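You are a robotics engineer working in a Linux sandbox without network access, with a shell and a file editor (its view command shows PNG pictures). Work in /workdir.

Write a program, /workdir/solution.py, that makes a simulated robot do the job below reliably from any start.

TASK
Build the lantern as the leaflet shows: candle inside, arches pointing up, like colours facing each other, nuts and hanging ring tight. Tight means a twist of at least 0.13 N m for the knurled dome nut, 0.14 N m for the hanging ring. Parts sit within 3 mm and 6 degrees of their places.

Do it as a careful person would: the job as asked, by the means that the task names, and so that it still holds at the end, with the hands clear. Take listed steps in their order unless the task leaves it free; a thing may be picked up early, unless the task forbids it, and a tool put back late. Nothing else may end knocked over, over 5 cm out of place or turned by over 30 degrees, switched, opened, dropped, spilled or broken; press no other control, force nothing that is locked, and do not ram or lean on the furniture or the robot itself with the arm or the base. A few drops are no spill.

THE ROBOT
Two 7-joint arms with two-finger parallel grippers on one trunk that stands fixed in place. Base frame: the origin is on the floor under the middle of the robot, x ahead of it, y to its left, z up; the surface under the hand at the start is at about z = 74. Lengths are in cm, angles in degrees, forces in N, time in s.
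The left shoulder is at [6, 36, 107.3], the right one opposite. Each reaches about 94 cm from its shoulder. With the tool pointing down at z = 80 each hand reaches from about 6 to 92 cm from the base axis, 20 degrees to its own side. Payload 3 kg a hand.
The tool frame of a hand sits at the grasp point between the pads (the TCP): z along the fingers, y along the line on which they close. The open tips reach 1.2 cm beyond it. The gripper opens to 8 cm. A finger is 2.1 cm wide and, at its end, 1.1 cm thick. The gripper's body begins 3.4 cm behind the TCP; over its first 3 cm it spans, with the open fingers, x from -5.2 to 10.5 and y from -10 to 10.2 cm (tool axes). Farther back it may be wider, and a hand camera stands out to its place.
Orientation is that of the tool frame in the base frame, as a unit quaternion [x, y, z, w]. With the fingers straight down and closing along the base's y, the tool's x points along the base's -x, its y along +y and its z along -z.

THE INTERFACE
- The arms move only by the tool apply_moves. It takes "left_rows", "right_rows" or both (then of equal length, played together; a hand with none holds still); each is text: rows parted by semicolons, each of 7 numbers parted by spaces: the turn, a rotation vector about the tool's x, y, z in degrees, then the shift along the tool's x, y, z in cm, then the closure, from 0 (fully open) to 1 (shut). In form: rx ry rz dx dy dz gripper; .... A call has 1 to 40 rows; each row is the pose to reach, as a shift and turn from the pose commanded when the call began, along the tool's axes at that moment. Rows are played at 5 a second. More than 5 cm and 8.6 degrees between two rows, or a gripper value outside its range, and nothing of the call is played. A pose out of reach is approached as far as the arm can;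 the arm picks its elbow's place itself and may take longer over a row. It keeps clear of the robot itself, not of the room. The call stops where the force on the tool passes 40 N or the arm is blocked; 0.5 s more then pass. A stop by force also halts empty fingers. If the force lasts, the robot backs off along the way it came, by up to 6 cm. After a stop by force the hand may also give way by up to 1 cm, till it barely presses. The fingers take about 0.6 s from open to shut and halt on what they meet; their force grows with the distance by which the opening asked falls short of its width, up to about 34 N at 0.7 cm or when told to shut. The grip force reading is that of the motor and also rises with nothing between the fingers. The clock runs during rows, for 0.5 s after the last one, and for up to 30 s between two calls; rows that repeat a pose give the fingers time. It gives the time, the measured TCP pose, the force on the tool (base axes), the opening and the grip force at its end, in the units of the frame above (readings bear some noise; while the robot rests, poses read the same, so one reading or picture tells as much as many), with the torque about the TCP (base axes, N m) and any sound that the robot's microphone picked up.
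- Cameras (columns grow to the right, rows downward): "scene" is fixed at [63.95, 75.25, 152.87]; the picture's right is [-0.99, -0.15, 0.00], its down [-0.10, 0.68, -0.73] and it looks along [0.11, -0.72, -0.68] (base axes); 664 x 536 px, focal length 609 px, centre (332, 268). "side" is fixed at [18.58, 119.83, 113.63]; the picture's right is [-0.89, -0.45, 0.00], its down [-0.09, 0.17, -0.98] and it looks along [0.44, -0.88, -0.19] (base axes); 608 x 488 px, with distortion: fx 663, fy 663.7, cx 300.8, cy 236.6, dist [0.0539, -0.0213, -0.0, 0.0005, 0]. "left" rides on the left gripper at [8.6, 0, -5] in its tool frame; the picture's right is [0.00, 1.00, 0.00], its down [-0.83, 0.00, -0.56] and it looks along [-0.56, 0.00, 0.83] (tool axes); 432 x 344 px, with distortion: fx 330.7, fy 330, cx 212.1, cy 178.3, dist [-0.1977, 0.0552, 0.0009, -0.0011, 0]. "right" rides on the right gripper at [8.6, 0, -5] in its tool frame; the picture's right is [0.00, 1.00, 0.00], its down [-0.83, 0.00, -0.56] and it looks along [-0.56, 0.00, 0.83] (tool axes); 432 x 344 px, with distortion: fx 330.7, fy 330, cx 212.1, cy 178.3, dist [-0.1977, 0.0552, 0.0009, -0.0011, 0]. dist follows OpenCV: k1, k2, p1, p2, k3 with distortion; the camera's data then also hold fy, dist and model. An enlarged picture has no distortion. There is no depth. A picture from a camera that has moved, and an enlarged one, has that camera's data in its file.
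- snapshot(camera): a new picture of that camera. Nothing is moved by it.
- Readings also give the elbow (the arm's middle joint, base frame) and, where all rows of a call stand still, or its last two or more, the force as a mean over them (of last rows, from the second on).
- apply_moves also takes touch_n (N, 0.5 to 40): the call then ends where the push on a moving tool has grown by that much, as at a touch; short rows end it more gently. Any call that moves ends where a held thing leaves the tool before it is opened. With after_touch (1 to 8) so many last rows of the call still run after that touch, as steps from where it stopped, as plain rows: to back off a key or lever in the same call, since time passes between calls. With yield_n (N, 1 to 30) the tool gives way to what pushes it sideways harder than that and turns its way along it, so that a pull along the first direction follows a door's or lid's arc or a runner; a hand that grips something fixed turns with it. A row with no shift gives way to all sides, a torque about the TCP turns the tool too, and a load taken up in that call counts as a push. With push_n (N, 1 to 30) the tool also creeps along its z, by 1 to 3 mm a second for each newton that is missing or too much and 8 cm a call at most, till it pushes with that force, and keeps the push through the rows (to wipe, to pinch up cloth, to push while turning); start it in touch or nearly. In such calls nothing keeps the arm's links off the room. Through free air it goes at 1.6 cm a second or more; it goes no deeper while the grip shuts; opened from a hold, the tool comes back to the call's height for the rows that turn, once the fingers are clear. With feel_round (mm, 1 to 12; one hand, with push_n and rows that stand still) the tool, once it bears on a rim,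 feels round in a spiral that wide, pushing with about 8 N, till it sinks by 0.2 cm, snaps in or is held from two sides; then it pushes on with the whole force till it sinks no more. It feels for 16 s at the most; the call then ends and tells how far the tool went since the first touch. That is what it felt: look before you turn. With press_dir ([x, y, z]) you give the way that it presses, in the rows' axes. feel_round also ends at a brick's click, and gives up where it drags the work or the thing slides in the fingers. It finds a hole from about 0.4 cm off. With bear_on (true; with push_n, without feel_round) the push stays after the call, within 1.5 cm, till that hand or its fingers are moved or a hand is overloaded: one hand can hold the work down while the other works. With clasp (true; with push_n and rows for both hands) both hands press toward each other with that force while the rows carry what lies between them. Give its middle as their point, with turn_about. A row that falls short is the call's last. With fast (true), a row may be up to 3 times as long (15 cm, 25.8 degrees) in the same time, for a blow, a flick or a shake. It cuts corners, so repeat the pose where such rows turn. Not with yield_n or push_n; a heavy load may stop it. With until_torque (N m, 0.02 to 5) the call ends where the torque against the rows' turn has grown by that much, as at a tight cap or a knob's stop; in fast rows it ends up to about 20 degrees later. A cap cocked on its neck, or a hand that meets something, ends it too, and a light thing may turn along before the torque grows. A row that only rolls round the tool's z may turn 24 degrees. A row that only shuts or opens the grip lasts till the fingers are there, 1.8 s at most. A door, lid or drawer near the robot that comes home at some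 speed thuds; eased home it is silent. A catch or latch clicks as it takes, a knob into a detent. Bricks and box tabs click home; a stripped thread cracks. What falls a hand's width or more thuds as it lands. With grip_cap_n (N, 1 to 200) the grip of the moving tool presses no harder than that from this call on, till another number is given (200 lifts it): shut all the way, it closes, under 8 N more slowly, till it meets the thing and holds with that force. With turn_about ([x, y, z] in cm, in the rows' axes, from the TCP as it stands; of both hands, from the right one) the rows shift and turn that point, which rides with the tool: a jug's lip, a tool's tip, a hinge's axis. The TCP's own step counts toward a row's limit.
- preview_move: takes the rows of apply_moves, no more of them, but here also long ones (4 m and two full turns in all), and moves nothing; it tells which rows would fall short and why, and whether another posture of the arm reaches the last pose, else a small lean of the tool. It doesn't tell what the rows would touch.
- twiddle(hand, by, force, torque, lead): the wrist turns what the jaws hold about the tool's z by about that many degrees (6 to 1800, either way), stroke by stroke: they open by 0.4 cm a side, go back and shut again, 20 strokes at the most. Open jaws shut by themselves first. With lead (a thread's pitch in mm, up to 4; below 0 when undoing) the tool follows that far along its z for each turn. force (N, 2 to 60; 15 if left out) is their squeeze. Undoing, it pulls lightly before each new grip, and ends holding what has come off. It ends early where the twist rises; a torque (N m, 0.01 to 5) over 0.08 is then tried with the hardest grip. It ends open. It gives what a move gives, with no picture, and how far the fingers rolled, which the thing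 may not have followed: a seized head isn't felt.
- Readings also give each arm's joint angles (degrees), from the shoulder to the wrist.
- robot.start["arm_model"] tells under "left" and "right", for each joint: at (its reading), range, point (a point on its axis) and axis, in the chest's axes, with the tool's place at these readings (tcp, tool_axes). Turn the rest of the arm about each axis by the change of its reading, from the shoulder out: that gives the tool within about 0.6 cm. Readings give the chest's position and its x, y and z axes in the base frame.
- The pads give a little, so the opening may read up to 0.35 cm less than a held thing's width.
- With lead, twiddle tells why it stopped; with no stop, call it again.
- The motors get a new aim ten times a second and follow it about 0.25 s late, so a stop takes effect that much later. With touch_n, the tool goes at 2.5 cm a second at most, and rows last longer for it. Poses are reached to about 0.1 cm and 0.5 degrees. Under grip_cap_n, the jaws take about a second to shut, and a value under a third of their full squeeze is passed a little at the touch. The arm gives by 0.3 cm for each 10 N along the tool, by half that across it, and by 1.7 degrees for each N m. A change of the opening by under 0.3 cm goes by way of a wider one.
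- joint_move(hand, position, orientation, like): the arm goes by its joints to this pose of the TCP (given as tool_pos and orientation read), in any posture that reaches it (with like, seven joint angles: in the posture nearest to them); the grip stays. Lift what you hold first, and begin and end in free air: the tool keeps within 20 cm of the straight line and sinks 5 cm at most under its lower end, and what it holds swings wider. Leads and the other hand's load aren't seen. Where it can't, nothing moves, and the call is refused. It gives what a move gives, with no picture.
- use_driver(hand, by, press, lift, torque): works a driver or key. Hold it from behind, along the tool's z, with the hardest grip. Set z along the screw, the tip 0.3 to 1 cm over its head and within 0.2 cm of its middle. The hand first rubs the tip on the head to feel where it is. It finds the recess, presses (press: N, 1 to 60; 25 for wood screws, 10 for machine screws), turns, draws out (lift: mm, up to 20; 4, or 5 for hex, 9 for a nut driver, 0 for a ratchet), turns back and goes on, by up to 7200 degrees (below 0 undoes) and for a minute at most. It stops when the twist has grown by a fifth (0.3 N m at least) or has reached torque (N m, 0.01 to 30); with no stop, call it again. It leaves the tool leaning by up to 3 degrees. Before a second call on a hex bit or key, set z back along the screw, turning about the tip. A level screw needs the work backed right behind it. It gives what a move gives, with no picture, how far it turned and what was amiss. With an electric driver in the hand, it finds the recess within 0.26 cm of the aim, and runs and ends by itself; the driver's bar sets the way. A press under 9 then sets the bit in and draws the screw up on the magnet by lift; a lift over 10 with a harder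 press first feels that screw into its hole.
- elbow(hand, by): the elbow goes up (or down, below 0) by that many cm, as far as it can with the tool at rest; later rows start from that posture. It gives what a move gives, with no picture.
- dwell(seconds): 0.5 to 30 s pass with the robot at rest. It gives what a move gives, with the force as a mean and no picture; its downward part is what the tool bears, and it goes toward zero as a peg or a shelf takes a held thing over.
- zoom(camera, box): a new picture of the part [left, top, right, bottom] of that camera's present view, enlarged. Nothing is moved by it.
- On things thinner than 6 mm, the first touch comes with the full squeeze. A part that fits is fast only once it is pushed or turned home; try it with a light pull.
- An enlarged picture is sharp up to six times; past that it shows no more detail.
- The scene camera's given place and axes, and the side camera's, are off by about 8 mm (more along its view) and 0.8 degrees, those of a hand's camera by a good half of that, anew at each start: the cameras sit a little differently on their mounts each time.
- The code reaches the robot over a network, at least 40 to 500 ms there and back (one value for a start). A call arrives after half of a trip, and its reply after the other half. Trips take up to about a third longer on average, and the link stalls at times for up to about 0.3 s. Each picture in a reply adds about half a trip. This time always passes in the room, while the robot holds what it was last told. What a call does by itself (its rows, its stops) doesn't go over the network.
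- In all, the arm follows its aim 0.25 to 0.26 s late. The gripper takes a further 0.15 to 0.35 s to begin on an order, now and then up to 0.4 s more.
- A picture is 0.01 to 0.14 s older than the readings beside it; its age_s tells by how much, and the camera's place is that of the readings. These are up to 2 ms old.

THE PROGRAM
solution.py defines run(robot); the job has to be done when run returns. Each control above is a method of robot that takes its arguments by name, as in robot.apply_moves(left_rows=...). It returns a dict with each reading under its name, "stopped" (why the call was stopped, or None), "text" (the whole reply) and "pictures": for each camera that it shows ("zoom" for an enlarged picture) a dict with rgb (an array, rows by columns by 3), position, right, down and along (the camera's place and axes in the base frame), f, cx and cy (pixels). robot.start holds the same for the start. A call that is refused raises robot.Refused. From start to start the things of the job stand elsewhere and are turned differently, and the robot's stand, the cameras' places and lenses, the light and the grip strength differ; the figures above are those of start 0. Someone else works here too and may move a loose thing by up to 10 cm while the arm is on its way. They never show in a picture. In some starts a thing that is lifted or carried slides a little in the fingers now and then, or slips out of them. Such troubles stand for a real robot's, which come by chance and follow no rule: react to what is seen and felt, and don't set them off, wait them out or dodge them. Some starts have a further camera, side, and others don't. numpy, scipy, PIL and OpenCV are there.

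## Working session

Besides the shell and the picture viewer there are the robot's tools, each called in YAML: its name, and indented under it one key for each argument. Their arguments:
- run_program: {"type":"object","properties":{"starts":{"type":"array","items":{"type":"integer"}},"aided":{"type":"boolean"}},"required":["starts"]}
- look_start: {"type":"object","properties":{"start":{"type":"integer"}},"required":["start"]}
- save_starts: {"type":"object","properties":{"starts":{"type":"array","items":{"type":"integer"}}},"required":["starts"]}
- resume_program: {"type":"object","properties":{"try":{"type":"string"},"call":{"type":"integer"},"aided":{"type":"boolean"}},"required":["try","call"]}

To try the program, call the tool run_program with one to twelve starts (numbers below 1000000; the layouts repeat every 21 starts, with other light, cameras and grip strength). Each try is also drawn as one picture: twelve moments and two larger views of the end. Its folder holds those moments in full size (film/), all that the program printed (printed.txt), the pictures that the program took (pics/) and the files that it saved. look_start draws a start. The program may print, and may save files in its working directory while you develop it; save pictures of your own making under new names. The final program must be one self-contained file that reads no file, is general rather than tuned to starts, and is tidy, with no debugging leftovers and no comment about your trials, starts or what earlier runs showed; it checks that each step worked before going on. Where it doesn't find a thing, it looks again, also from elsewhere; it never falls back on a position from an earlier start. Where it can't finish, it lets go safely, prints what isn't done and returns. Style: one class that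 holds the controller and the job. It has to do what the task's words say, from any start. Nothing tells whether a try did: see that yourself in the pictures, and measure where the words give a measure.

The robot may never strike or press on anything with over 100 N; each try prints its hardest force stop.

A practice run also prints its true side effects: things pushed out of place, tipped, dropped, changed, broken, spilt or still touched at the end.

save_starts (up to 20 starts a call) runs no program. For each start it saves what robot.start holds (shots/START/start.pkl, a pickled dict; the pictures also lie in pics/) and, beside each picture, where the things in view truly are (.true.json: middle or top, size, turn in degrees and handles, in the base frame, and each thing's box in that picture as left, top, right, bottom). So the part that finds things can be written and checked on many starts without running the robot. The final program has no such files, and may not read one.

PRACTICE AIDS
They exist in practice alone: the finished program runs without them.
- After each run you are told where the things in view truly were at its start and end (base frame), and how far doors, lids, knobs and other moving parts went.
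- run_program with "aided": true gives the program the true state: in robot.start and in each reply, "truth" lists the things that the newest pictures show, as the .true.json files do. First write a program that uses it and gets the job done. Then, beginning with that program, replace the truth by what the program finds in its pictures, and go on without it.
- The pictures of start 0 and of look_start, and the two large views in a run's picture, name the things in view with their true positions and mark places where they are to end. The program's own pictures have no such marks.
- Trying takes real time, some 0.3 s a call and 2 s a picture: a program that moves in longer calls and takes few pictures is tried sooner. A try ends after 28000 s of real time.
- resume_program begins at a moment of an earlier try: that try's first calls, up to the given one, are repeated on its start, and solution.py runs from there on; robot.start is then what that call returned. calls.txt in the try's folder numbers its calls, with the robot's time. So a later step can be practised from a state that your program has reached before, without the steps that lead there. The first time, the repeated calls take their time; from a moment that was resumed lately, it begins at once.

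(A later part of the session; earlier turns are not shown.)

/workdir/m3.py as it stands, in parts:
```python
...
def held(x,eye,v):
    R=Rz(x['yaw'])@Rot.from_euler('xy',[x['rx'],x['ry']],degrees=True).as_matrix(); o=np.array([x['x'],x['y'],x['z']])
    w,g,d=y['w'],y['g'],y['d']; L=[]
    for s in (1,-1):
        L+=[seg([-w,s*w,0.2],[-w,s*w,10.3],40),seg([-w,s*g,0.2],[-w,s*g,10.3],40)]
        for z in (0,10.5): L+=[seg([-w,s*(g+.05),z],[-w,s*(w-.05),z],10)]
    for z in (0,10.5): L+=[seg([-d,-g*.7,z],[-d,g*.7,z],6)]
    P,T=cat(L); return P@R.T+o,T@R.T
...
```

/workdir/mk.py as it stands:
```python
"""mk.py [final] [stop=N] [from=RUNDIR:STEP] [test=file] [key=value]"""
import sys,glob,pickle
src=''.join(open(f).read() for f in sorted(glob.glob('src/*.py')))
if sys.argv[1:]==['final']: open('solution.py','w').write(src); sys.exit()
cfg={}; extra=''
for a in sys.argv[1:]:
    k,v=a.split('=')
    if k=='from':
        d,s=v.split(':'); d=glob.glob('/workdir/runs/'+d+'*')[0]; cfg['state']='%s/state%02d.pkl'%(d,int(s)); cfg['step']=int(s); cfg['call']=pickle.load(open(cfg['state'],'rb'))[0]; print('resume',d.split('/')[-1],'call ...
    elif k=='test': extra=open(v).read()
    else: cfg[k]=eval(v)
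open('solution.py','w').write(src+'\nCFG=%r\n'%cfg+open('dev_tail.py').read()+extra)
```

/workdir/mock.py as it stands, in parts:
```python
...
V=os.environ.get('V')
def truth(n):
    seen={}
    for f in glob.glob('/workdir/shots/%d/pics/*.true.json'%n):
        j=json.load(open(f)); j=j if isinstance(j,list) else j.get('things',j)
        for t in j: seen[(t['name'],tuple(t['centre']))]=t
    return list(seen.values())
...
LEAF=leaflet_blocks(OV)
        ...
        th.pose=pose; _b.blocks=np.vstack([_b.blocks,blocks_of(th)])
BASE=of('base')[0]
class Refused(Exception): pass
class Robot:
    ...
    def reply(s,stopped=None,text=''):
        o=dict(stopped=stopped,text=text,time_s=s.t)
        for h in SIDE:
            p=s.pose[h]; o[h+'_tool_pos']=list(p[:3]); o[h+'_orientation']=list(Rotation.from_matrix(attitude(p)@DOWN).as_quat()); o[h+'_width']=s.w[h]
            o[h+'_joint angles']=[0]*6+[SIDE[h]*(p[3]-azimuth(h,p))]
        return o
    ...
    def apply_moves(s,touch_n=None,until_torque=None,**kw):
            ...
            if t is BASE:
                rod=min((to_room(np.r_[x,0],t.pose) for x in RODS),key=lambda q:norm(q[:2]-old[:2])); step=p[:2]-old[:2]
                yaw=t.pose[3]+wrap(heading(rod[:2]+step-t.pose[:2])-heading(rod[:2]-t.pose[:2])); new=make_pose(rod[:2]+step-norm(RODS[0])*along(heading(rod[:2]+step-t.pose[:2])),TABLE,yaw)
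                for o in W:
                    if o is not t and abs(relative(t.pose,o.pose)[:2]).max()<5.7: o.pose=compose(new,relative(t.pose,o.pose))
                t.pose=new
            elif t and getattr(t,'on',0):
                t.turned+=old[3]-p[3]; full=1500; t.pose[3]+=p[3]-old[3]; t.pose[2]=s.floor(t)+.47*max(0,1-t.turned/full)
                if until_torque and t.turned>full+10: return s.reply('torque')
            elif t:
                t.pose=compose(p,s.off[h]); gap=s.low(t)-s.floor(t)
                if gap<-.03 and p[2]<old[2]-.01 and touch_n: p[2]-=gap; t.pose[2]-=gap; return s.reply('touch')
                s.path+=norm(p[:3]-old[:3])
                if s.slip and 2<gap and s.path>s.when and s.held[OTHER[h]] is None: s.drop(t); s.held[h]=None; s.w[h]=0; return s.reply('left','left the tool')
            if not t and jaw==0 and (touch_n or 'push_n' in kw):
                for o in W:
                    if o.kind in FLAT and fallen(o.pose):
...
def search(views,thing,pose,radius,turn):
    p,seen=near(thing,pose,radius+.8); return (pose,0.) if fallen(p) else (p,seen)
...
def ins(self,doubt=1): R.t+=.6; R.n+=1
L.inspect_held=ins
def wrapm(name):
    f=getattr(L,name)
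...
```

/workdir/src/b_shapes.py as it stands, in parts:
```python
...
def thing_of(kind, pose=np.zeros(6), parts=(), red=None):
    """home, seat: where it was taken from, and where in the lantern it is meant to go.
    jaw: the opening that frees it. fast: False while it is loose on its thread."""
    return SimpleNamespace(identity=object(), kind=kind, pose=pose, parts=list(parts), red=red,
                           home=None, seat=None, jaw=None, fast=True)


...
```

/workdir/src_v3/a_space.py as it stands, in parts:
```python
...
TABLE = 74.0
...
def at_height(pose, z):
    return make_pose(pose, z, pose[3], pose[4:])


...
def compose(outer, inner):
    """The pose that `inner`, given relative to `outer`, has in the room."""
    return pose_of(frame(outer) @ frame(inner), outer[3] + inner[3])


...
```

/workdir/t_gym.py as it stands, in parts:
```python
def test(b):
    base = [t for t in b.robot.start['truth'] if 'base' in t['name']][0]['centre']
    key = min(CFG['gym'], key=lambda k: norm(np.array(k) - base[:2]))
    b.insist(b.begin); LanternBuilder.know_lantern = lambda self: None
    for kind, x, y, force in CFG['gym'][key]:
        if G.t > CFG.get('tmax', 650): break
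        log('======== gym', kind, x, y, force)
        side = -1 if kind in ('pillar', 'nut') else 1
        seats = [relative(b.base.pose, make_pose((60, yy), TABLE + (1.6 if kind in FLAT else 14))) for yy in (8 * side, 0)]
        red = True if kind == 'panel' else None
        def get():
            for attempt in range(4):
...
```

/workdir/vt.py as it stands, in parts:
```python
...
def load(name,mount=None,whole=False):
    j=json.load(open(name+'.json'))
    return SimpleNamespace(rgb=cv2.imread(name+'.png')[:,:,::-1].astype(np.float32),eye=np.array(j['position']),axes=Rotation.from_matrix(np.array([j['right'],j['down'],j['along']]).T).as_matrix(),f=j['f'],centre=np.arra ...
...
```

```bash
cd /workdir; grep -h "missing" runs/027*/log.txt | cut -c1-60 | tr '\n' ';'; echo; for f in runs/027*/log.txt; do echo $(grep mount $f | sed 's/.*seen//' | tr '\n' ' '); done
python3 - <<'E'
s=open('mock.py').read()
a=s.index('def truth(n):'); b=s.index("BASE=of('base')[0]")
s=s[:a]+'''import re,copy
_f=sorted(f for f in glob.glob('/workdir/runs/*/state01.pkl') if int(re.search(r'start(\\d+)',f)[1])%21==N and f>'/workdir/runs/024')
if not _f: sys.exit()
_s=pickle.load(open(_f[-1],'rb'))[1]; LEAF=_s['leaflet']
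W=[thing_of(t.kind,at_height(t.pose,TABLE)) for t in [_s['base'],*_s['holder'].values(),*_s['loose']]]
for h in _s['holder'].values():
    for k,p in enumerate(h.parts): W.append(thing_of(p.kind,compose(h.pose,p.pose),red=None if p.kind=='pillar' else k%2==0))
def of(k): return [t for t in W if t.kind==k]
'''+s[b:]
s=s.replace("o[h+'_joint angles']=","o[h+'_wrist_torque']=[0,0,.3*bool(s.held[h] and getattr(s.held[h],'turned',0)>1510)]; o[h+'_joint angles']=")
s=s.replace("return s.reply('torque')","return s.reply('torque','torque grew')")
s=s.replace("L.inspect_held=ins","L.inspect_held=ins\nL.withstands_pull=lambda self: True")
open('mock.py','w').write(s)
E
export OMP_NUM_THREADS=1; (for n in 0 1 2 3 4 5 6; do python3 mock.py $n; done > m_a.txt 2>&1 &  for n in 7 8 9 10 11 14 20; do python3 mock.py $n; done > m_b.txt 2>&1; wait); sleep 20; cat m_a.txt m_b.txt
```

```text
  24   55    missing [] base [70.6   2.2  14.73] roof[ 64.2 ;  24   49    missing [] base [77.4   2.2  25.78] roof[ 66.6 ;  24   57    missing [] base [70.6  -0.6  77.34] roof[ 66.6 ;  24   48    missing [] base [73.   1.8  0. ] roof[ 62.6 -33;  24   54    missing [] base [74.2   2.2  11.05] roof[ 64.6 ;  24   53    missing [] base [72.6   1.4  14.73] roof[ 70.2 ;  24   57    missing [] base [75. -3.  0.] roof[ 64.6 -29.4];  24   51    missing [] base [74.2  -0.6  73.66] roof[ 67.4 ;  24   50    missing [] base [77.    2.6  69.97] roof[ 65.4 ;  24   47    missing [] base [73.    1.4  55.24] roof[ 67.  ;  24   49    missing [] base [71.   -1.8  84.71] roof[ 69.  ;  24   48    missing [] base [71.4  -3.   81.02] roof[ 70.2 ;
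0.94 0.87 0.94
0.89 0.93
0.93 0.94
0.94 0.71 0.62 0.95
0.92 0.91
0.95 0.93
0.90 0.87 0.79 0.89
0.92 0.85 0.81 0.84 0.73 0.85 0.85 0.78 0.73 0.64 0.85 0.85 0.72 0.85 0.64 0.85 0.81 0.85 0.72 0.87 0.80 0.62
0.93 0.88
0.93 0.93
0.93 0.93
0.92 0.88
The lantern is built.
start 0 robot s 1808 calls 696 cpu 53 in place 16 of 16
The lantern is built.
start 1 robot s 1704 calls 658 cpu 25 in place 16 of 16
The lantern is built.
start 2 robot s 1608 calls 626 cpu 17 in place 16 of 16
The lantern is built.
start 3 robot s 1697 calls 658 cpu 21 in place 16 of 16
The lantern is built.
start 4 robot s 1652 calls 639 cpu 19 in place 16 of 16
The lantern is built.
start 5 robot s 1729 calls 669 cpu 26 in place 16 of 16
The lantern is built.
start 6 robot s 1739 calls 670 cpu 23 in place 16 of 16
The lantern is built.
start 7 robot s 1638 calls 640 cpu 16 in place 16 of 16
The lantern is built.
start 8 robot s 1704 calls 658 cpu 23 in place 16 of 16
The lantern is built.
start 9 robot s 1578 calls 614 cpu 14 in place 16 of 16
The lantern is built.
start 10 robot s 1640 calls 639 cpu 17 in place 16 of 16
The lantern is built.
start 11 robot s 1648 calls 640 cpu 17 in place 16 of 16
The lantern is built.
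start 14 robot s 1743 calls 672 cpu 30 in place 16 of 16
The lantern is built.
start 20 robot s 1652 calls 639 cpu 18 in place 16 of 16
```

```bash
cd /workdir; python3 - <<'E'
import json,glob
for n in range(21):
    seen={}
    for f in glob.glob('shots/%d/pics/*scene.true.json'%n):
        j=json.load(open(f)); j=j if isinstance(j,list) else j.get('things',j)
    d=lambda k:[tuple(t['centre'][:2]) for t in j if k in t['name']]
    if n in (3,12,13,15,16,17,18,19): print(n,'base',d('base'),'cup',d('cup'),'candle',[tuple(t['centre'][:2]) for t in j if t['name']=='candle'],'roof',d('roof'),'nuts',d('nut'),'pil',d('pillar')[::3],'pan',d('panel')[::3])
E
```

```text
3 base [(73.3, 1.6)] cup [(60.5, 2.0)] candle [(82.6, 10.7)] roof [(62.8, -32.8)] nuts [(75.0, -12.0), (57.1, -16.2), (80.7, -8.4), (68.8, -20.8)] pil [(89.0, -20.2), (80.0, -33.0)] pan [(81.8, 34.5), (83.4, 20.2)]
12 base [(76.3, -0.4)] cup [(61.8, 14.6)] candle [(76.0, 14.2)] roof [(63.8, -30.1)] nuts [(58.1, -2.6), (62.1, -12.2), (73.1, -15.0), (58.6, -7.7)] pil [(80.0, -16.7), (85.3, -31.4)] pan [(84.4, 34.0), (76.1, 22.3)]
13 base [(70.5, 0.0)] cup [(66.9, 17.5)] candle [(81.3, 0.6)] roof [(67.7, -30.1)] nuts [(72.3, -17.7), (65.0, -10.7), (76.5, -10.3), (60.1, -13.9)] pil [(82.6, -19.8), (84.1, -35.3)] pan [(79.3, 38.4), (85.3, 25.3)]
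15 base [(74.9, 1.9)] cup [(62.4, 2.3)] candle [(68.7, 14.3)] roof [(65.0, -31.8)] nuts [(76.4, -12.9), (57.6, -7.2), (64.7, -12.2), (72.0, -15.4)] pil [(82.5, -14.5), (83.5, -30.1)] pan [(74.9, 38.2), (70.4, 24.5)]
16 base [(75.1, 0.1)] cup [(61.5, 1.4)] candle [(72.9, 12.5)] roof [(63.5, -29.0)] nuts [(58.1, -9.8), (63.5, -8.8), (62.1, -13.5), (75.5, -22.6)] pil [(82.7, -19.9), (84.3, -35.4)] pan [(74.0, 37.1), (83.0, 25.9)]
17 base [(71.8, -0.3)] cup [(60.8, 4.0)] candle [(85.5, 2.1)] roof [(66.3, -30.4)] nuts [(59.9, -5.1), (61.8, -13.2), (68.2, -11.5), (58.3, -12.5)] pil [(80.1, -21.7), (82.5, -37.1)] pan [(75.0, 35.2), (83.1, 23.3)]
18 base [(76.6, -2.3)] cup [(59.2, 9.0)] candle [(60.3, 0.9)] roof [(68.8, -32.4)] nuts [(74.4, -16.4), (62.2, -8.6), (66.8, -10.4), (72.8, -11.5)] pil [(81.9, -20.7), (90.7, -33.6)] pan [(63.4, 34.5), (63.4, 20.1)]
19 base [(75.3, 2.7)] cup [(61.5, 13.5)] candle [(83.9, 13.4)] roof [(67.0, -34.5)] nuts [(62.5, -6.6), (72.5, -13.2), (62.0, 0.5), (70.5, -22.5)] pil [(83.9, -12.0), (79.8, -27.1)] pan [(84.4, 37.7), (84.5, 23.3)]
```

```bash
cd /workdir; sed -i 's/LanternBuilder.know_lantern = lambda self: None/LanternBuilder.know_lantern = lambda self: setattr(self, "surveyor", self.hand)/' t_gym.py; python3 mk.py test=t_gym.py all=0 maxt=1000 "gym={(76.3,-0.4):[('panel',63,20,0),('panel',68,8,1),('panel',63,8,0),('panel',66,12,0)],(74.9,1.9):[('pillar',70,-8,0),('pillar',66,-10,1),('pillar',72,-22,0),('pillar',62,-18,0)],(75.1,0.1):[('nut',66,-20,0),('ring',66,22,0),('nut',66,-4,0),('ring',66,18,0),('nut',66,-18,0)],(71.8,-0.3):[('candle',64,14,0),('cup',64,14,0),('cup',66,14,0),('candle',64,12,0)],(76.6,-2.3):[('pillar',74,-22,0),('pillar',68,-14,0),('pillar',64,-18,0),('pillar',70,-8,0)],(75.3,2.7):[('panel',70,18,0),('panel',66,24,0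),('panel',68,8,0),('panel',72,24,1)],(70.5,0.0):[('roof',64,-24,0),('ring',64,24,0),('roof',62,-26,0),('ring',66,26,0),('roof',64,-30,0)],(73.3,1.6):[('candle',66,14,0),('nut',66,-10,0),('cup',66,14,0),('nut',66,-14,0),('candle',68,16,0)]}"
```

```text
(no output)
```

run_program:
  starts: [12,15,16,17,18,19,13,3]
  aided: true

```text
start 12: the program ran to its end; ended at 144 s after 52 calls; force stops 0; side effects: lantern panel2 on the floor; picture: runs/028_start12/film.png
truly, at the start (base frame, cm): lantern base middle [76.3, -0.4, 80.6], turned -58.0 degrees; grooved pillar middle [80.0, -16.7, 80.6], turned -70.0 degrees; grooved pillar middle [81.8, -21.6, 80.6], turned -70.0 degrees; grooved pillar middle [83.5, -26.5, 80.6], turned -70.0 degrees; grooved pillar middle [85.3, -31.4, 80.6], turned -70.0 degrees; red glazed panel middle [84.4, 34.0, 80.0], turned -35.0 degrees; green glazed panel middle [78.9, 26.2, 80.0], turned -35.0 degrees; red glazed panel middle [81.7, 30.1, 80.0], turned -35.0 degrees; green glazed panel middle [76.1, 22.3, 80.0], turned -35.0 degrees; candle cup middle [61.8, 14.6, 75.0], turned -102.0 degrees; candle middle [76.0, 14.2, 76.5], turned -96.0 degrees; lantern roof middle [63.8, -30.1, 76.5], turned -105.0 degrees; knurled dome nut middle [58.1, -2.6, 75.0], turned -79.0 degrees; knurled dome nut middle [62.1, -12.2, 75.0], turned -58.0 degrees; knurled dome nut middle [73.1, -15.0, 75.0], turned -113.0 degrees; knurled dome nut middle [58.6, -7.7, 75.0], turned -119.0 degrees
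truly, at the end (base frame, cm): lantern base middle [76.3, -0.4, 80.6], turned -58.0 degrees; grooved pillar middle [80.0, -16.7, 80.6], turned -70.0 degrees; grooved pillar middle [81.8, -21.6, 80.6], turned -70.0 degrees; grooved pillar middle [83.5, -26.5, 80.6], turned -70.0 degrees; grooved pillar middle [85.3, -31.4, 80.6], turned -70.0 degrees; red glazed panel middle [84.4, 34.0, 80.0], turned -35.0 degrees; green glazed panel middle [78.9, 26.2, 80.0], turned -35.0 degrees; red glazed panel middle [21.4, 67.3, 0.1], turned 63.0 degrees; green glazed panel middle [76.1, 22.3, 80.0], turned -35.0 degrees; candle cup middle [61.6, 14.6, 75.0], turned -102.0 degrees; candle middle [76.0, 14.2, 76.5], turned -96.0 degrees; lantern roof middle [63.8, -30.1, 76.5], turned -105.0 degrees; knurled dome nut middle [58.1, -2.6, 75.0], turned -79.0 degrees; knurled dome nut middle [62.1, -12.2, 75.0], turned -58.0 degrees; knurled dome nut middle [73.1, -15.0, 75.0], turned -113.0 degrees; knurled dome nut middle [58.6, -7.7, 75.0], turned -119.0 degrees
Trouble the panel cannot be brought within easy reach
Trouble the panel cannot be brought within easy reach
Trouble the panel cannot be brought within easy reach
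Trouble the panel cannot be brought within easy reach
gym panel None 56 s
Trouble the panel cannot be brought within easy reach
Trouble the panel cannot be brought within easy reach
Trouble the panel cannot be brought within easy reach
Trouble the panel cannot be brought within easy reach
Trouble the panel cannot be brought within easy reach
Trouble the panel cannot be brought within easy reach
Trouble the panel cannot be brought within easy reach
Trouble the panel cannot be brought within easy reach
Trouble the panel cannot be brought within easy reach
Trouble the panel cannot be brought within easy reach
Trouble the panel cannot be brought within easy reach
Trouble the panel cannot be brought within easy reach

start 15: the program ran to its end; ended at 235 s after 79 calls; force stops 0; side effects: none; picture: runs/028_start15/film.png
truly, at the start (base frame, cm): lantern base middle [74.9, 1.9, 80.6], turned -64.0 degrees; grooved pillar middle [82.5, -14.5, 80.6], turned -86.0 degrees; grooved pillar middle [82.8, -19.7, 80.6], turned -86.0 degrees; grooved pillar middle [83.2, -24.9, 80.6], turned -86.0 degrees; grooved pillar middle [83.5, -30.1, 80.6], turned -86.0 degrees; red glazed panel middle [74.9, 38.2, 80.0], turned -18.0 degrees; green glazed panel middle [71.9, 29.1, 80.0], turned -18.0 degrees; red glazed panel middle [73.4, 33.7, 80.0], turned -18.0 degrees; green glazed panel middle [70.4, 24.5, 80.0], turned -18.0 degrees; candle cup middle [62.4, 2.3, 75.0], turned -68.0 degrees; candle middle [68.7, 14.3, 76.5], turned -69.0 degrees; lantern roof middle [65.0, -31.8, 76.5], turned -91.0 degrees; knurled dome nut middle [76.4, -12.9, 75.0], turned -94.0 degrees; knurled dome nut middle [57.6, -7.2, 75.0], turned -94.0 degrees; knurled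 dome nut middle [64.7, -12.2, 75.0], turned -105.0 degrees; knurled dome nut middle [72.0, -15.4, 75.0], turned -127.0 degrees
truly, at the end (base frame, cm): lantern base middle [72.3, -0.2, 80.6], turned -57.0 degrees; grooved pillar middle [68.9, -8.0, 79.2], turned -80.0 degrees; grooved pillar middle [82.8, -19.7, 80.6], turned -86.0 degrees; grooved pillar middle [83.2, -24.9, 80.6], turned -86.0 degrees; grooved pillar middle [83.5, -30.1, 80.6], turned -86.0 degrees; red glazed panel middle [74.9, 38.2, 80.0], turned -18.0 degrees; green glazed panel middle [71.9, 29.1, 80.0], turned -18.0 degrees; red glazed panel middle [73.4, 33.7, 80.0], turned -18.0 degrees; green glazed panel middle [70.4, 24.5, 80.0], turned -18.0 degrees; candle cup middle [62.4, 2.3, 75.0], turned -68.0 degrees; candle middle [68.7, 14.3, 76.5], turned -69.0 degrees; lantern roof middle [65.0, -31.8, 76.5], turned -91.0 degrees; knurled dome nut middle [76.4, -12.9, 75.0], turned -94.0 degrees; knurled dome nut middle [57.6, -7.2, 75.0], turned -94.0 degrees; knurled dome nut middle [64.7, -12.2, 75.0], turned -105.0 degrees; knurled dome nut middle [72.0, -15.4, 75.0], turned -127.0 degrees
Trouble the pillar is not where it was
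Trouble the pillar is not where it was
Trouble the pillar cannot be brought within easy reach
Trouble the pillar cannot be brought within easy reach
gym pillar None 142 s
Trouble the pillar cannot be brought within easy reach
Trouble the pillar cannot be brought within easy reach
Trouble the pillar cannot be brought within easy reach
Trouble the pillar cannot be brought within easy reach
Trouble the pillar cannot be brought within easy reach
Trouble the pillar cannot be brought within easy reach
Trouble the pillar cannot be brought within easy reach
Trouble the pillar cannot be brought within easy reach
Trouble the pillar cannot be brought within easy reach
Trouble the pillar cannot be brought within easy reach
Trouble the pillar cannot be brought within easy reach
Trouble the pillar cannot be brought within easy reach

start 16: the program ran to its end; ended at 577 s after 250 calls; force stops 0; side effects: lantern nut2 is still touched; picture: runs/028_start16/film.png
truly, at the start (base frame, cm): lantern base middle [75.1, 0.1, 80.6], turned -118.0 degrees; grooved pillar middle [82.7, -19.9, 80.6], turned -84.0 degrees; grooved pillar middle [83.3, -25.0, 80.6], turned -84.0 degrees; grooved pillar middle [83.8, -30.2, 80.6], turned -84.0 degrees; grooved pillar middle [84.3, -35.4, 80.6], turned -84.0 degrees; red glazed panel middle [74.0, 37.1, 80.0], turned 39.0 degrees; green glazed panel middle [80.0, 29.7, 80.0], turned 39.0 degrees; red glazed panel middle [77.0, 33.4, 80.0], turned 39.0 degrees; green glazed panel middle [83.0, 25.9, 80.0], turned 39.0 degrees; candle cup middle [61.5, 1.4, 75.0], turned -56.0 degrees; candle middle [72.9, 12.5, 76.5], turned -117.0 degrees; lantern roof middle [63.5, -29.0, 76.5], turned -103.0 degrees;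 knurled dome nut middle [58.1, -9.8, 75.0], turned -79.0 degrees; knurled dome nut middle [63.5, -8.8, 75.0], turned -121.0 degrees; knurled dome nut middle [62.1, -13.5, 75.0], turned -85.0 degrees; knurled dome nut middle [75.5, -22.6, 75.0], turned -79.0 degrees
truly, at the end (base frame, cm): lantern base middle [75.1, 0.1, 80.6], turned -118.0 degrees; grooved pillar middle [82.7, -19.9, 80.6], turned -84.0 degrees; grooved pillar middle [83.3, -25.0, 80.6], turned -84.0 degrees; grooved pillar middle [83.8, -30.2, 80.6], turned -84.0 degrees; grooved pillar middle [84.3, -35.4, 80.6], turned -84.0 degrees; red glazed panel middle [74.0, 37.1, 80.0], turned 39.0 degrees; green glazed panel middle [80.0, 29.7, 80.0], turned 39.0 degrees; red glazed panel middle [77.0, 33.4, 80.0], turned 39.0 degrees; green glazed panel middle [83.0, 25.9, 80.0], turned 39.0 degrees; candle cup middle [61.2, 1.4, 75.0], turned -56.0 degrees; candle middle [72.9, 12.5, 76.5], turned -117.0 degrees; lantern roof middle [63.5, -29.0, 76.5], turned -103.0 degrees; knurled dome nut middle [66.8, -16.2, 75.0], turned -105.0 degrees; knurled dome nut middle [64.1, 1.4, 74.9], turned -97.0 degrees; knurled dome nut middle [60.8, -13.9, 89.8], turned -99.0 degrees; knurled dome nut middle [69.0, -17.0, 75.0], turned -79.0 degrees
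gym nut True 52 s
gym ring True 51 s
gym nut True 52 s
Trouble the ring slipped out of the fingers
Trouble the ring cannot be brought within easy reach
Trouble the ring cannot be brought within easy reach
Trouble the ring cannot be brought within easy reach
gym nut True 54 s

start 17: the program ran to its end; ended at 242 s after 96 calls; force stops 0; side effects: none; picture: runs/028_start17/film.png
truly, at the start (base frame, cm): lantern base middle [71.8, -0.3, 80.6], turned -100.0 degrees; grooved pillar middle [80.1, -21.7, 80.6], turned -81.0 degrees; grooved pillar middle [80.9, -26.9, 80.6], turned -81.0 degrees; grooved pillar middle [81.7, -32.0, 80.6], turned -81.0 degrees; grooved pillar middle [82.5, -37.1, 80.6], turned -81.0 degrees; red glazed panel middle [75.0, 35.2, 80.0], turned 34.0 degrees; green glazed panel middle [80.4, 27.2, 80.0], turned 34.0 degrees; red glazed panel middle [77.7, 31.2, 80.0], turned 34.0 degrees; green glazed panel middle [83.1, 23.3, 80.0], turned 34.0 degrees; candle cup middle [60.8, 4.0, 75.0], turned -110.0 degrees; candle middle [85.5, 2.1, 76.5], turned -84.0 degrees; lantern roof middle [66.3, -30.4, 76.5], turned -64.0 degrees; knurled dome nut middle [59.9, -5.1, 75.0], turned -88.0 degrees; knurled dome nut middle [61.8, -13.2, 75.0], turned -95.0 degrees; knurled dome nut middle [68.2, -11.5, 75.0], turned -95.0 degrees; knurled dome nut middle [58.3, -12.5, 75.0], turned -89.0 degrees
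truly, at the end (base frame, cm): lantern base middle [71.8, -0.3, 80.6], turned -100.0 degrees; grooved pillar middle [80.1, -21.7, 80.6], turned -81.0 degrees; grooved pillar middle [80.9, -26.9, 80.6], turned -81.0 degrees; grooved pillar middle [81.7, -32.0, 80.6], turned -81.0 degrees; grooved pillar middle [82.5, -37.1, 80.6], turned -81.0 degrees; red glazed panel middle [75.0, 35.2, 80.0], turned 34.0 degrees; green glazed panel middle [80.4, 27.2, 80.0], turned 34.0 degrees; red glazed panel middle [77.7, 31.2, 80.0], turned 34.0 degrees; green glazed panel middle [83.1, 23.3, 80.0], turned 34.0 degrees; candle cup middle [62.9, 14.2, 75.0], turned -123.0 degrees; candle middle [85.5, 2.1, 76.5], turned -84.0 degrees; lantern roof middle [66.3, -30.4, 76.5], turned -64.0 degrees; knurled dome nut middle [59.9, -5.1, 75.0], turned -88.0 degrees; knurled dome nut middle [61.8, -13.2, 75.0], turned -95.0 degrees; knurled dome nut middle [68.2, -11.5, 75.0], turned -95.0 degrees; knurled dome nut middle [58.3, -12.5, 75.0], turned -89.0 degrees
Trouble the candle cannot be brought within easy reach
Trouble the candle cannot be brought within easy reach
Trouble the candle cannot be brought within easy reach
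Trouble the candle cannot be brought within easy reach
gym cup True 49 s
gym cup True 45 s
Trouble the candle cannot be brought within easy reach
Trouble the candle cannot be brought within easy reach
Trouble the candle cannot be brought within easy reach
Trouble the candle cannot be brought within easy reach

start 18: the program ran to its end; ended at 114 s after 51 calls; force stops 0; side effects: none; picture: runs/028_start18/film.png
truly, at the start (base frame, cm): lantern base middle [76.6, -2.3, 80.6], turned -91.0 degrees; grooved pillar middle [81.9, -20.7, 80.6], turned -55.0 degrees; grooved pillar middle [84.8, -25.0, 80.6], turned -55.0 degrees; grooved pillar middle [87.8, -29.3, 80.6], turned -55.0 degrees; grooved pillar middle [90.7, -33.6, 80.6], turned -55.0 degrees; red glazed panel middle [63.4, 34.5, 80.0], turned 0.0 degrees; green glazed panel middle [63.4, 24.9, 80.0], turned 0.0 degrees; red glazed panel middle [63.4, 29.7, 80.0], turned 0.0 degrees; green glazed panel middle [63.4, 20.1, 80.0], turned 0.0 degrees; candle cup middle [59.2, 9.0, 75.0], turned -114.0 degrees; candle middle [60.3, 0.9, 76.5], turned -121.0 degrees; lantern roof middle [68.8, -32.4, 76.5], turned -105.0 degrees; knurled dome nut middle [74.4, -16.4, 75.0], turned -120.0 degrees; knurled dome nut middle [62.2, -8.6, 75.0], turned -90.0 degrees; knurled dome nut middle [66.8, -10.4, 75.0], turned -69.0 degrees; knurled dome nut middle [72.8, -11.5, 75.0], turned -69.0 degrees
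truly, at the end (base frame, cm): lantern base middle [76.6, -2.3, 80.6], turned -91.0 degrees; grooved pillar middle [81.9, -20.7, 80.6], turned -55.0 degrees; grooved pillar middle [84.8, -25.0, 80.6], turned -55.0 degrees; grooved pillar middle [87.8, -29.3, 80.6], turned -55.0 degrees; grooved pillar middle [72.2, -20.9, 79.2], turned -56.0 degrees; red glazed panel middle [63.4, 34.5, 80.0], turned 0.0 degrees; green glazed panel middle [63.4, 24.9, 80.0], turned 0.0 degrees; red glazed panel middle [63.4, 29.7, 80.0], turned 0.0 degrees; green glazed panel middle [63.4, 20.1, 80.0], turned 0.0 degrees; candle cup middle [59.2, 9.0, 75.0], turned -114.0 degrees; candle middle [60.3, 0.9, 76.5], turned -121.0 degrees; lantern roof middle [68.8, -32.4, 76.5], turned -105.0 degrees; knurled dome nut middle [74.4, -16.4, 75.0], turned -120.0 degrees; knurled dome nut middle [62.2, -8.6, 75.0], turned -90.0 degrees; knurled dome nut middle [66.8, -10.4, 75.0], turned -69.0 degrees; knurled dome nut middle [72.8, -11.5, 75.0], turned -69.0 degrees
Trouble the pillar cannot be brought within easy reach
Trouble the pillar cannot be brought within easy reach
Trouble the pillar cannot be brought within easy reach
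Trouble the pillar cannot be brought within easy reach
gym pillar None 14 s
Trouble the pillar cannot be brought within easy reach
Trouble the pillar cannot be brought within easy reach
Trouble the pillar cannot be brought within easy reach
Trouble the pillar cannot be brought within easy reach
Trouble the pillar cannot be brought within easy reach
Trouble the pillar cannot be brought within easy reach
Trouble the pillar cannot be brought within easy reach
Trouble the pillar cannot be brought within easy reach
Trouble the pillar cannot be brought within easy reach
Trouble the pillar cannot be brought within easy reach
Trouble the pillar cannot be brought within easy reach
Trouble the pillar cannot be brought within easy reach

start 19: the program ran to its end; ended at 509 s after 217 calls; force stops 0; side effects: lantern panel2 is still touched; picture: runs/028_start19/film.png
truly, at the start (base frame, cm): lantern base middle [75.3, 2.7, 80.6], turned -84.0 degrees; grooved pillar middle [83.9, -12.0, 80.6], turned -105.0 degrees; grooved pillar middle [82.6, -17.0, 80.6], turned -105.0 degrees; grooved pillar middle [81.2, -22.1, 80.6], turned -105.0 degrees; grooved pillar middle [79.8, -27.1, 80.6], turned -105.0 degrees; red glazed panel middle [84.4, 37.7, 80.0], turned 0.0 degrees; green glazed panel middle [84.4, 28.1, 80.0], turned 0.0 degrees; red glazed panel middle [84.4, 32.9, 80.0], turned 0.0 degrees; green glazed panel middle [84.5, 23.3, 80.0], turned 0.0 degrees; candle cup middle [61.5, 13.5, 75.0], turned -69.0 degrees; candle middle [83.9, 13.4, 76.5], turned -119.0 degrees; lantern roof middle [67.0, -34.5, 76.5], turned -109.0 degrees; knurled dome nut middle [62.5, -6.6, 75.0], turned -118.0 degrees; knurled dome nut middle [72.5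, -13.2, 75.0], turned -104.0 degrees; knurled dome nut middle [62.0, 0.5, 75.0], turned -127.0 degrees; knurled dome nut middle [70.5, -22.5, 75.0], turned -57.0 degrees
truly, at the end (base frame, cm): lantern base middle [75.3, 2.7, 80.6], turned -84.0 degrees; grooved pillar middle [83.9, -12.0, 80.6], turned -105.0 degrees; grooved pillar middle [82.6, -17.0, 80.6], turned -105.0 degrees; grooved pillar middle [81.2, -22.1, 80.6], turned -105.0 degrees; grooved pillar middle [79.8, -27.1, 80.6], turned -105.0 degrees; red glazed panel middle [84.4, 37.7, 80.0], turned 0.0 degrees; green glazed panel middle [84.4, 28.1, 80.0], turned 0.0 degrees; red glazed panel middle [58.0, 8.8, 102.4], turned 180.0 degrees; green glazed panel middle [84.5, 23.3, 80.0], turned 0.0 degrees; candle cup middle [61.1, 13.4, 75.0], turned -65.0 degrees; candle middle [83.9, 13.4, 76.5], turned -119.0 degrees; lantern roof middle [67.0, -34.5, 76.5], turned -109.0 degrees; knurled dome nut middle [62.5, -6.6, 75.0], turned -118.0 degrees; knurled dome nut middle [72.5, -13.2, 75.0], turned -104.0 degrees; knurled dome nut middle [62.0, 0.5, 75.0], turned -127.0 degrees; knurled dome nut middle [70.5, -22.5, 75.0], turned -57.0 degrees
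gym panel True 103 s
Trouble the panel is not where it was
gym panel True 130 s
gym panel True 65 s
gym panel True 107 s

start 13: the program ran to its end; ended at 320 s after 141 calls; force stops 0; side effects: lantern ring is still touched; picture: runs/028_start13/film.png
truly, at the start (base frame, cm): lantern base middle [70.5, 0.0, 80.6], turned -81.0 degrees; grooved pillar middle [82.6, -19.8, 80.6], turned -85.0 degrees; grooved pillar middle [83.1, -25.0, 80.6], turned -85.0 degrees; grooved pillar middle [83.6, -30.1, 80.6], turned -85.0 degrees; grooved pillar middle [84.1, -35.3, 80.6], turned -85.0 degrees; red glazed panel middle [79.3, 38.4, 80.0], turned 25.0 degrees; green glazed panel middle [83.3, 29.7, 80.0], turned 25.0 degrees; red glazed panel middle [81.3, 34.1, 80.0], turned 25.0 degrees; green glazed panel middle [85.3, 25.3, 80.0], turned 25.0 degrees; candle cup middle [66.9, 17.5, 75.0], turned -64.0 degrees; candle middle [81.3, 0.6, 76.5], turned -120.0 degrees; lantern roof middle [67.7, -30.1, 76.5], turned -110.0 degrees; knurled dome nut middle [72.3, -17.7, 75.0], turned -129.0 degrees; knurled dome nut middle [65.0, -10.7, 75.0], turned -105.0 degrees; knurled dome nut middle [76.5, -10.3, 75.0], turned -113.0 degrees; knurled dome nut middle [60.1, -13.9, 75.0], turned -111.0 degrees
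truly, at the end (base frame, cm): lantern base middle [70.5, 0.0, 80.6], turned -81.0 degrees; grooved pillar middle [82.6, -19.8, 80.6], turned -85.0 degrees; grooved pillar middle [83.1, -25.0, 80.6], turned -85.0 degrees; grooved pillar middle [83.6, -30.1, 80.6], turned -85.0 degrees; grooved pillar middle [84.1, -35.3, 80.6], turned -85.0 degrees; red glazed panel middle [79.3, 38.4, 80.0], turned 25.0 degrees; green glazed panel middle [83.3, 29.7, 80.0], turned 25.0 degrees; red glazed panel middle [81.3, 34.1, 80.0], turned 25.0 degrees; green glazed panel middle [85.3, 25.3, 80.0], turned 25.0 degrees; candle cup middle [68.1, 15.7, 75.0], turned -31.0 degrees; candle middle [81.3, 0.6, 76.5], turned -120.0 degrees; lantern roof middle [61.0, -26.1, 76.5], turned -110.0 degrees; knurled dome nut middle [72.3, -17.7, 75.0], turned -129.0 degrees; knurled dome nut middle [65.0, -10.7, 75.0], turned -105.0 degrees; knurled dome nut middle [76.5, -10.3, 75.0], turned -113.0 degrees; knurled dome nut middle [60.4, -13.5, 75.0], turned -113.0 degrees
gym roof True 40 s
Trouble there is no room to put the ring down
Trouble there is no room to put the ring down
Trouble there is no room to put the ring down
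Trouble there is no room to put the ring down
gym ring None 70 s
Traceback (most recent call last):
  File "solution.py", line 2134, in run
    if 'test' in globals(): test(b)
                            ~~~~^^^
  File "solution.py", line 2160, in test
    if b.held and b.held.kind != kind: b.set_aside()
                                       ~~~~~~~~~~~^^
  File "solution.py", line 2042, in g
    try: r = f(self, *a, **k)
             ~^^^^^^^^^^^^^^^
  File "solution.py", line 1445, in set_aside
    raise RuntimeError("there is no room to put the %s down" % thing.kind)
RuntimeError: there is no room to put the ring down

start 3: the program ran to its end; ended at 356 s after 173 calls; force stops 0; side effects: none; picture: runs/028_start3/film.png
truly, at the start (base frame, cm): lantern base middle [73.3, 1.6, 80.6], turned -88.0 degrees; grooved pillar middle [89.0, -20.2, 80.6], turned -125.0 degrees; grooved pillar middle [86.0, -24.5, 80.6], turned -125.0 degrees; grooved pillar middle [83.0, -28.7, 80.6], turned -125.0 degrees; grooved pillar middle [80.0, -33.0, 80.6], turned -125.0 degrees; red glazed panel middle [81.8, 34.5, 80.0], turned 6.0 degrees; green glazed panel middle [82.8, 25.0, 80.0], turned 6.0 degrees; red glazed panel middle [82.3, 29.7, 80.0], turned 6.0 degrees; green glazed panel middle [83.4, 20.2, 80.0], turned 6.0 degrees; candle cup middle [60.5, 2.0, 75.0], turned -116.0 degrees; candle middle [82.6, 10.7, 76.5], turned -107.0 degrees; lantern roof middle [62.8, -32.8, 76.5], turned -105.0 degrees; knurled dome nut middle [75.0, -12.0, 75.0], turned -102.0 degrees; knurled dome nut middle [57.1, -16.2, 75.0], turned -101.0 degrees; knurled dome nut middle [80.7, -8.4, 75.0], turned -115.0 degrees; knurled dome nut middle [68.8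, -20.8, 75.0], turned -61.0 degrees
truly, at the end (base frame, cm): lantern base middle [73.3, 1.6, 80.6], turned -88.0 degrees; grooved pillar middle [89.0, -20.2, 80.6], turned -125.0 degrees; grooved pillar middle [86.0, -24.5, 80.6], turned -125.0 degrees; grooved pillar middle [83.0, -28.7, 80.6], turned -125.0 degrees; grooved pillar middle [80.0, -33.0, 80.6], turned -125.0 degrees; red glazed panel middle [81.8, 34.5, 80.0], turned 6.0 degrees; green glazed panel middle [82.8, 25.0, 80.0], turned 6.0 degrees; red glazed panel middle [82.3, 29.7, 80.0], turned 6.0 degrees; green glazed panel middle [83.4, 20.2, 80.0], turned 6.0 degrees; candle cup middle [68.8, 18.1, 75.0], turned -102.0 degrees; candle middle [82.6, 10.7, 76.5], turned -107.0 degrees; lantern roof middle [62.8, -32.8, 76.5], turned -105.0 degrees; knurled dome nut middle [75.0, -13.9, 75.0], turned -110.0 degrees; knurled dome nut middle [66.4, -13.9, 75.0], turned -101.0 degrees; knurled dome nut middle [80.7, -8.4, 75.0], turned -115.0 degrees; knurled dome nut middle [61.1, -16.0, 75.0], turned -81.0 degrees
Trouble the candle cannot be brought within easy reach
Trouble the candle cannot be brought within easy reach
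Trouble the candle cannot be brought within easy reach
Trouble the candle cannot be brought within easy reach
gym nut True 44 s
gym cup True 44 s
gym nut True 45 s
Trouble the candle cannot be brought within easy reach
Trouble the candle cannot be brought within easy reach
Trouble the candle cannot be brought within easy reach
Trouble the candle cannot be brought within easy reach
```

```bash
cd /workdir; ls; wc -l src/*.py; ls runs | tail -20
```

```text
c1.py
c2.py
c3.py
core.py
d.py
d2.py
d3.py
d4.py
dev1.py
dev_tail.py
dev_tail_v1.py
dims.py
ed.py
fing.py
found.pkl
geo.py
kk.py
lib0.py
lib1.py
log.txt
m1.py
m2.py
m3.py
m4.py
m_a.txt
m_b.txt
mk.py
mock.py
mont.py
mounts.pkl
p1.py
p2.py
p3.py
pics
rect.py
runs
shots
solution.py
src
src_v1
src_v2
src_v3
start0
t1.py
t2.py
t3.py
t4.py
t5.py
t6.py
t7.py
t_cal.py
t_gym.py
t_reach.py
t_ring.py
t_tight.py
top.py
v
vt.py
x0.pkl
    98 src/a_space.py
   227 src/b_shapes.py
   180 src/c_sight.py
    90 src/d_find.py
   263 src/e_room.py
   163 src/f_motion.py
   258 src/g_look.py
   387 src/h_handle.py
   335 src/i_job.py
  2001 total
027_start21
027_start22
027_start23
027_start24
027_start25
027_start26
027_start27
027_start28
027_start29
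027_start30
027_start31
027_start32
028_start12
028_start13
028_start15
028_start16
028_start17
028_start18
028_start19
028_start3
```

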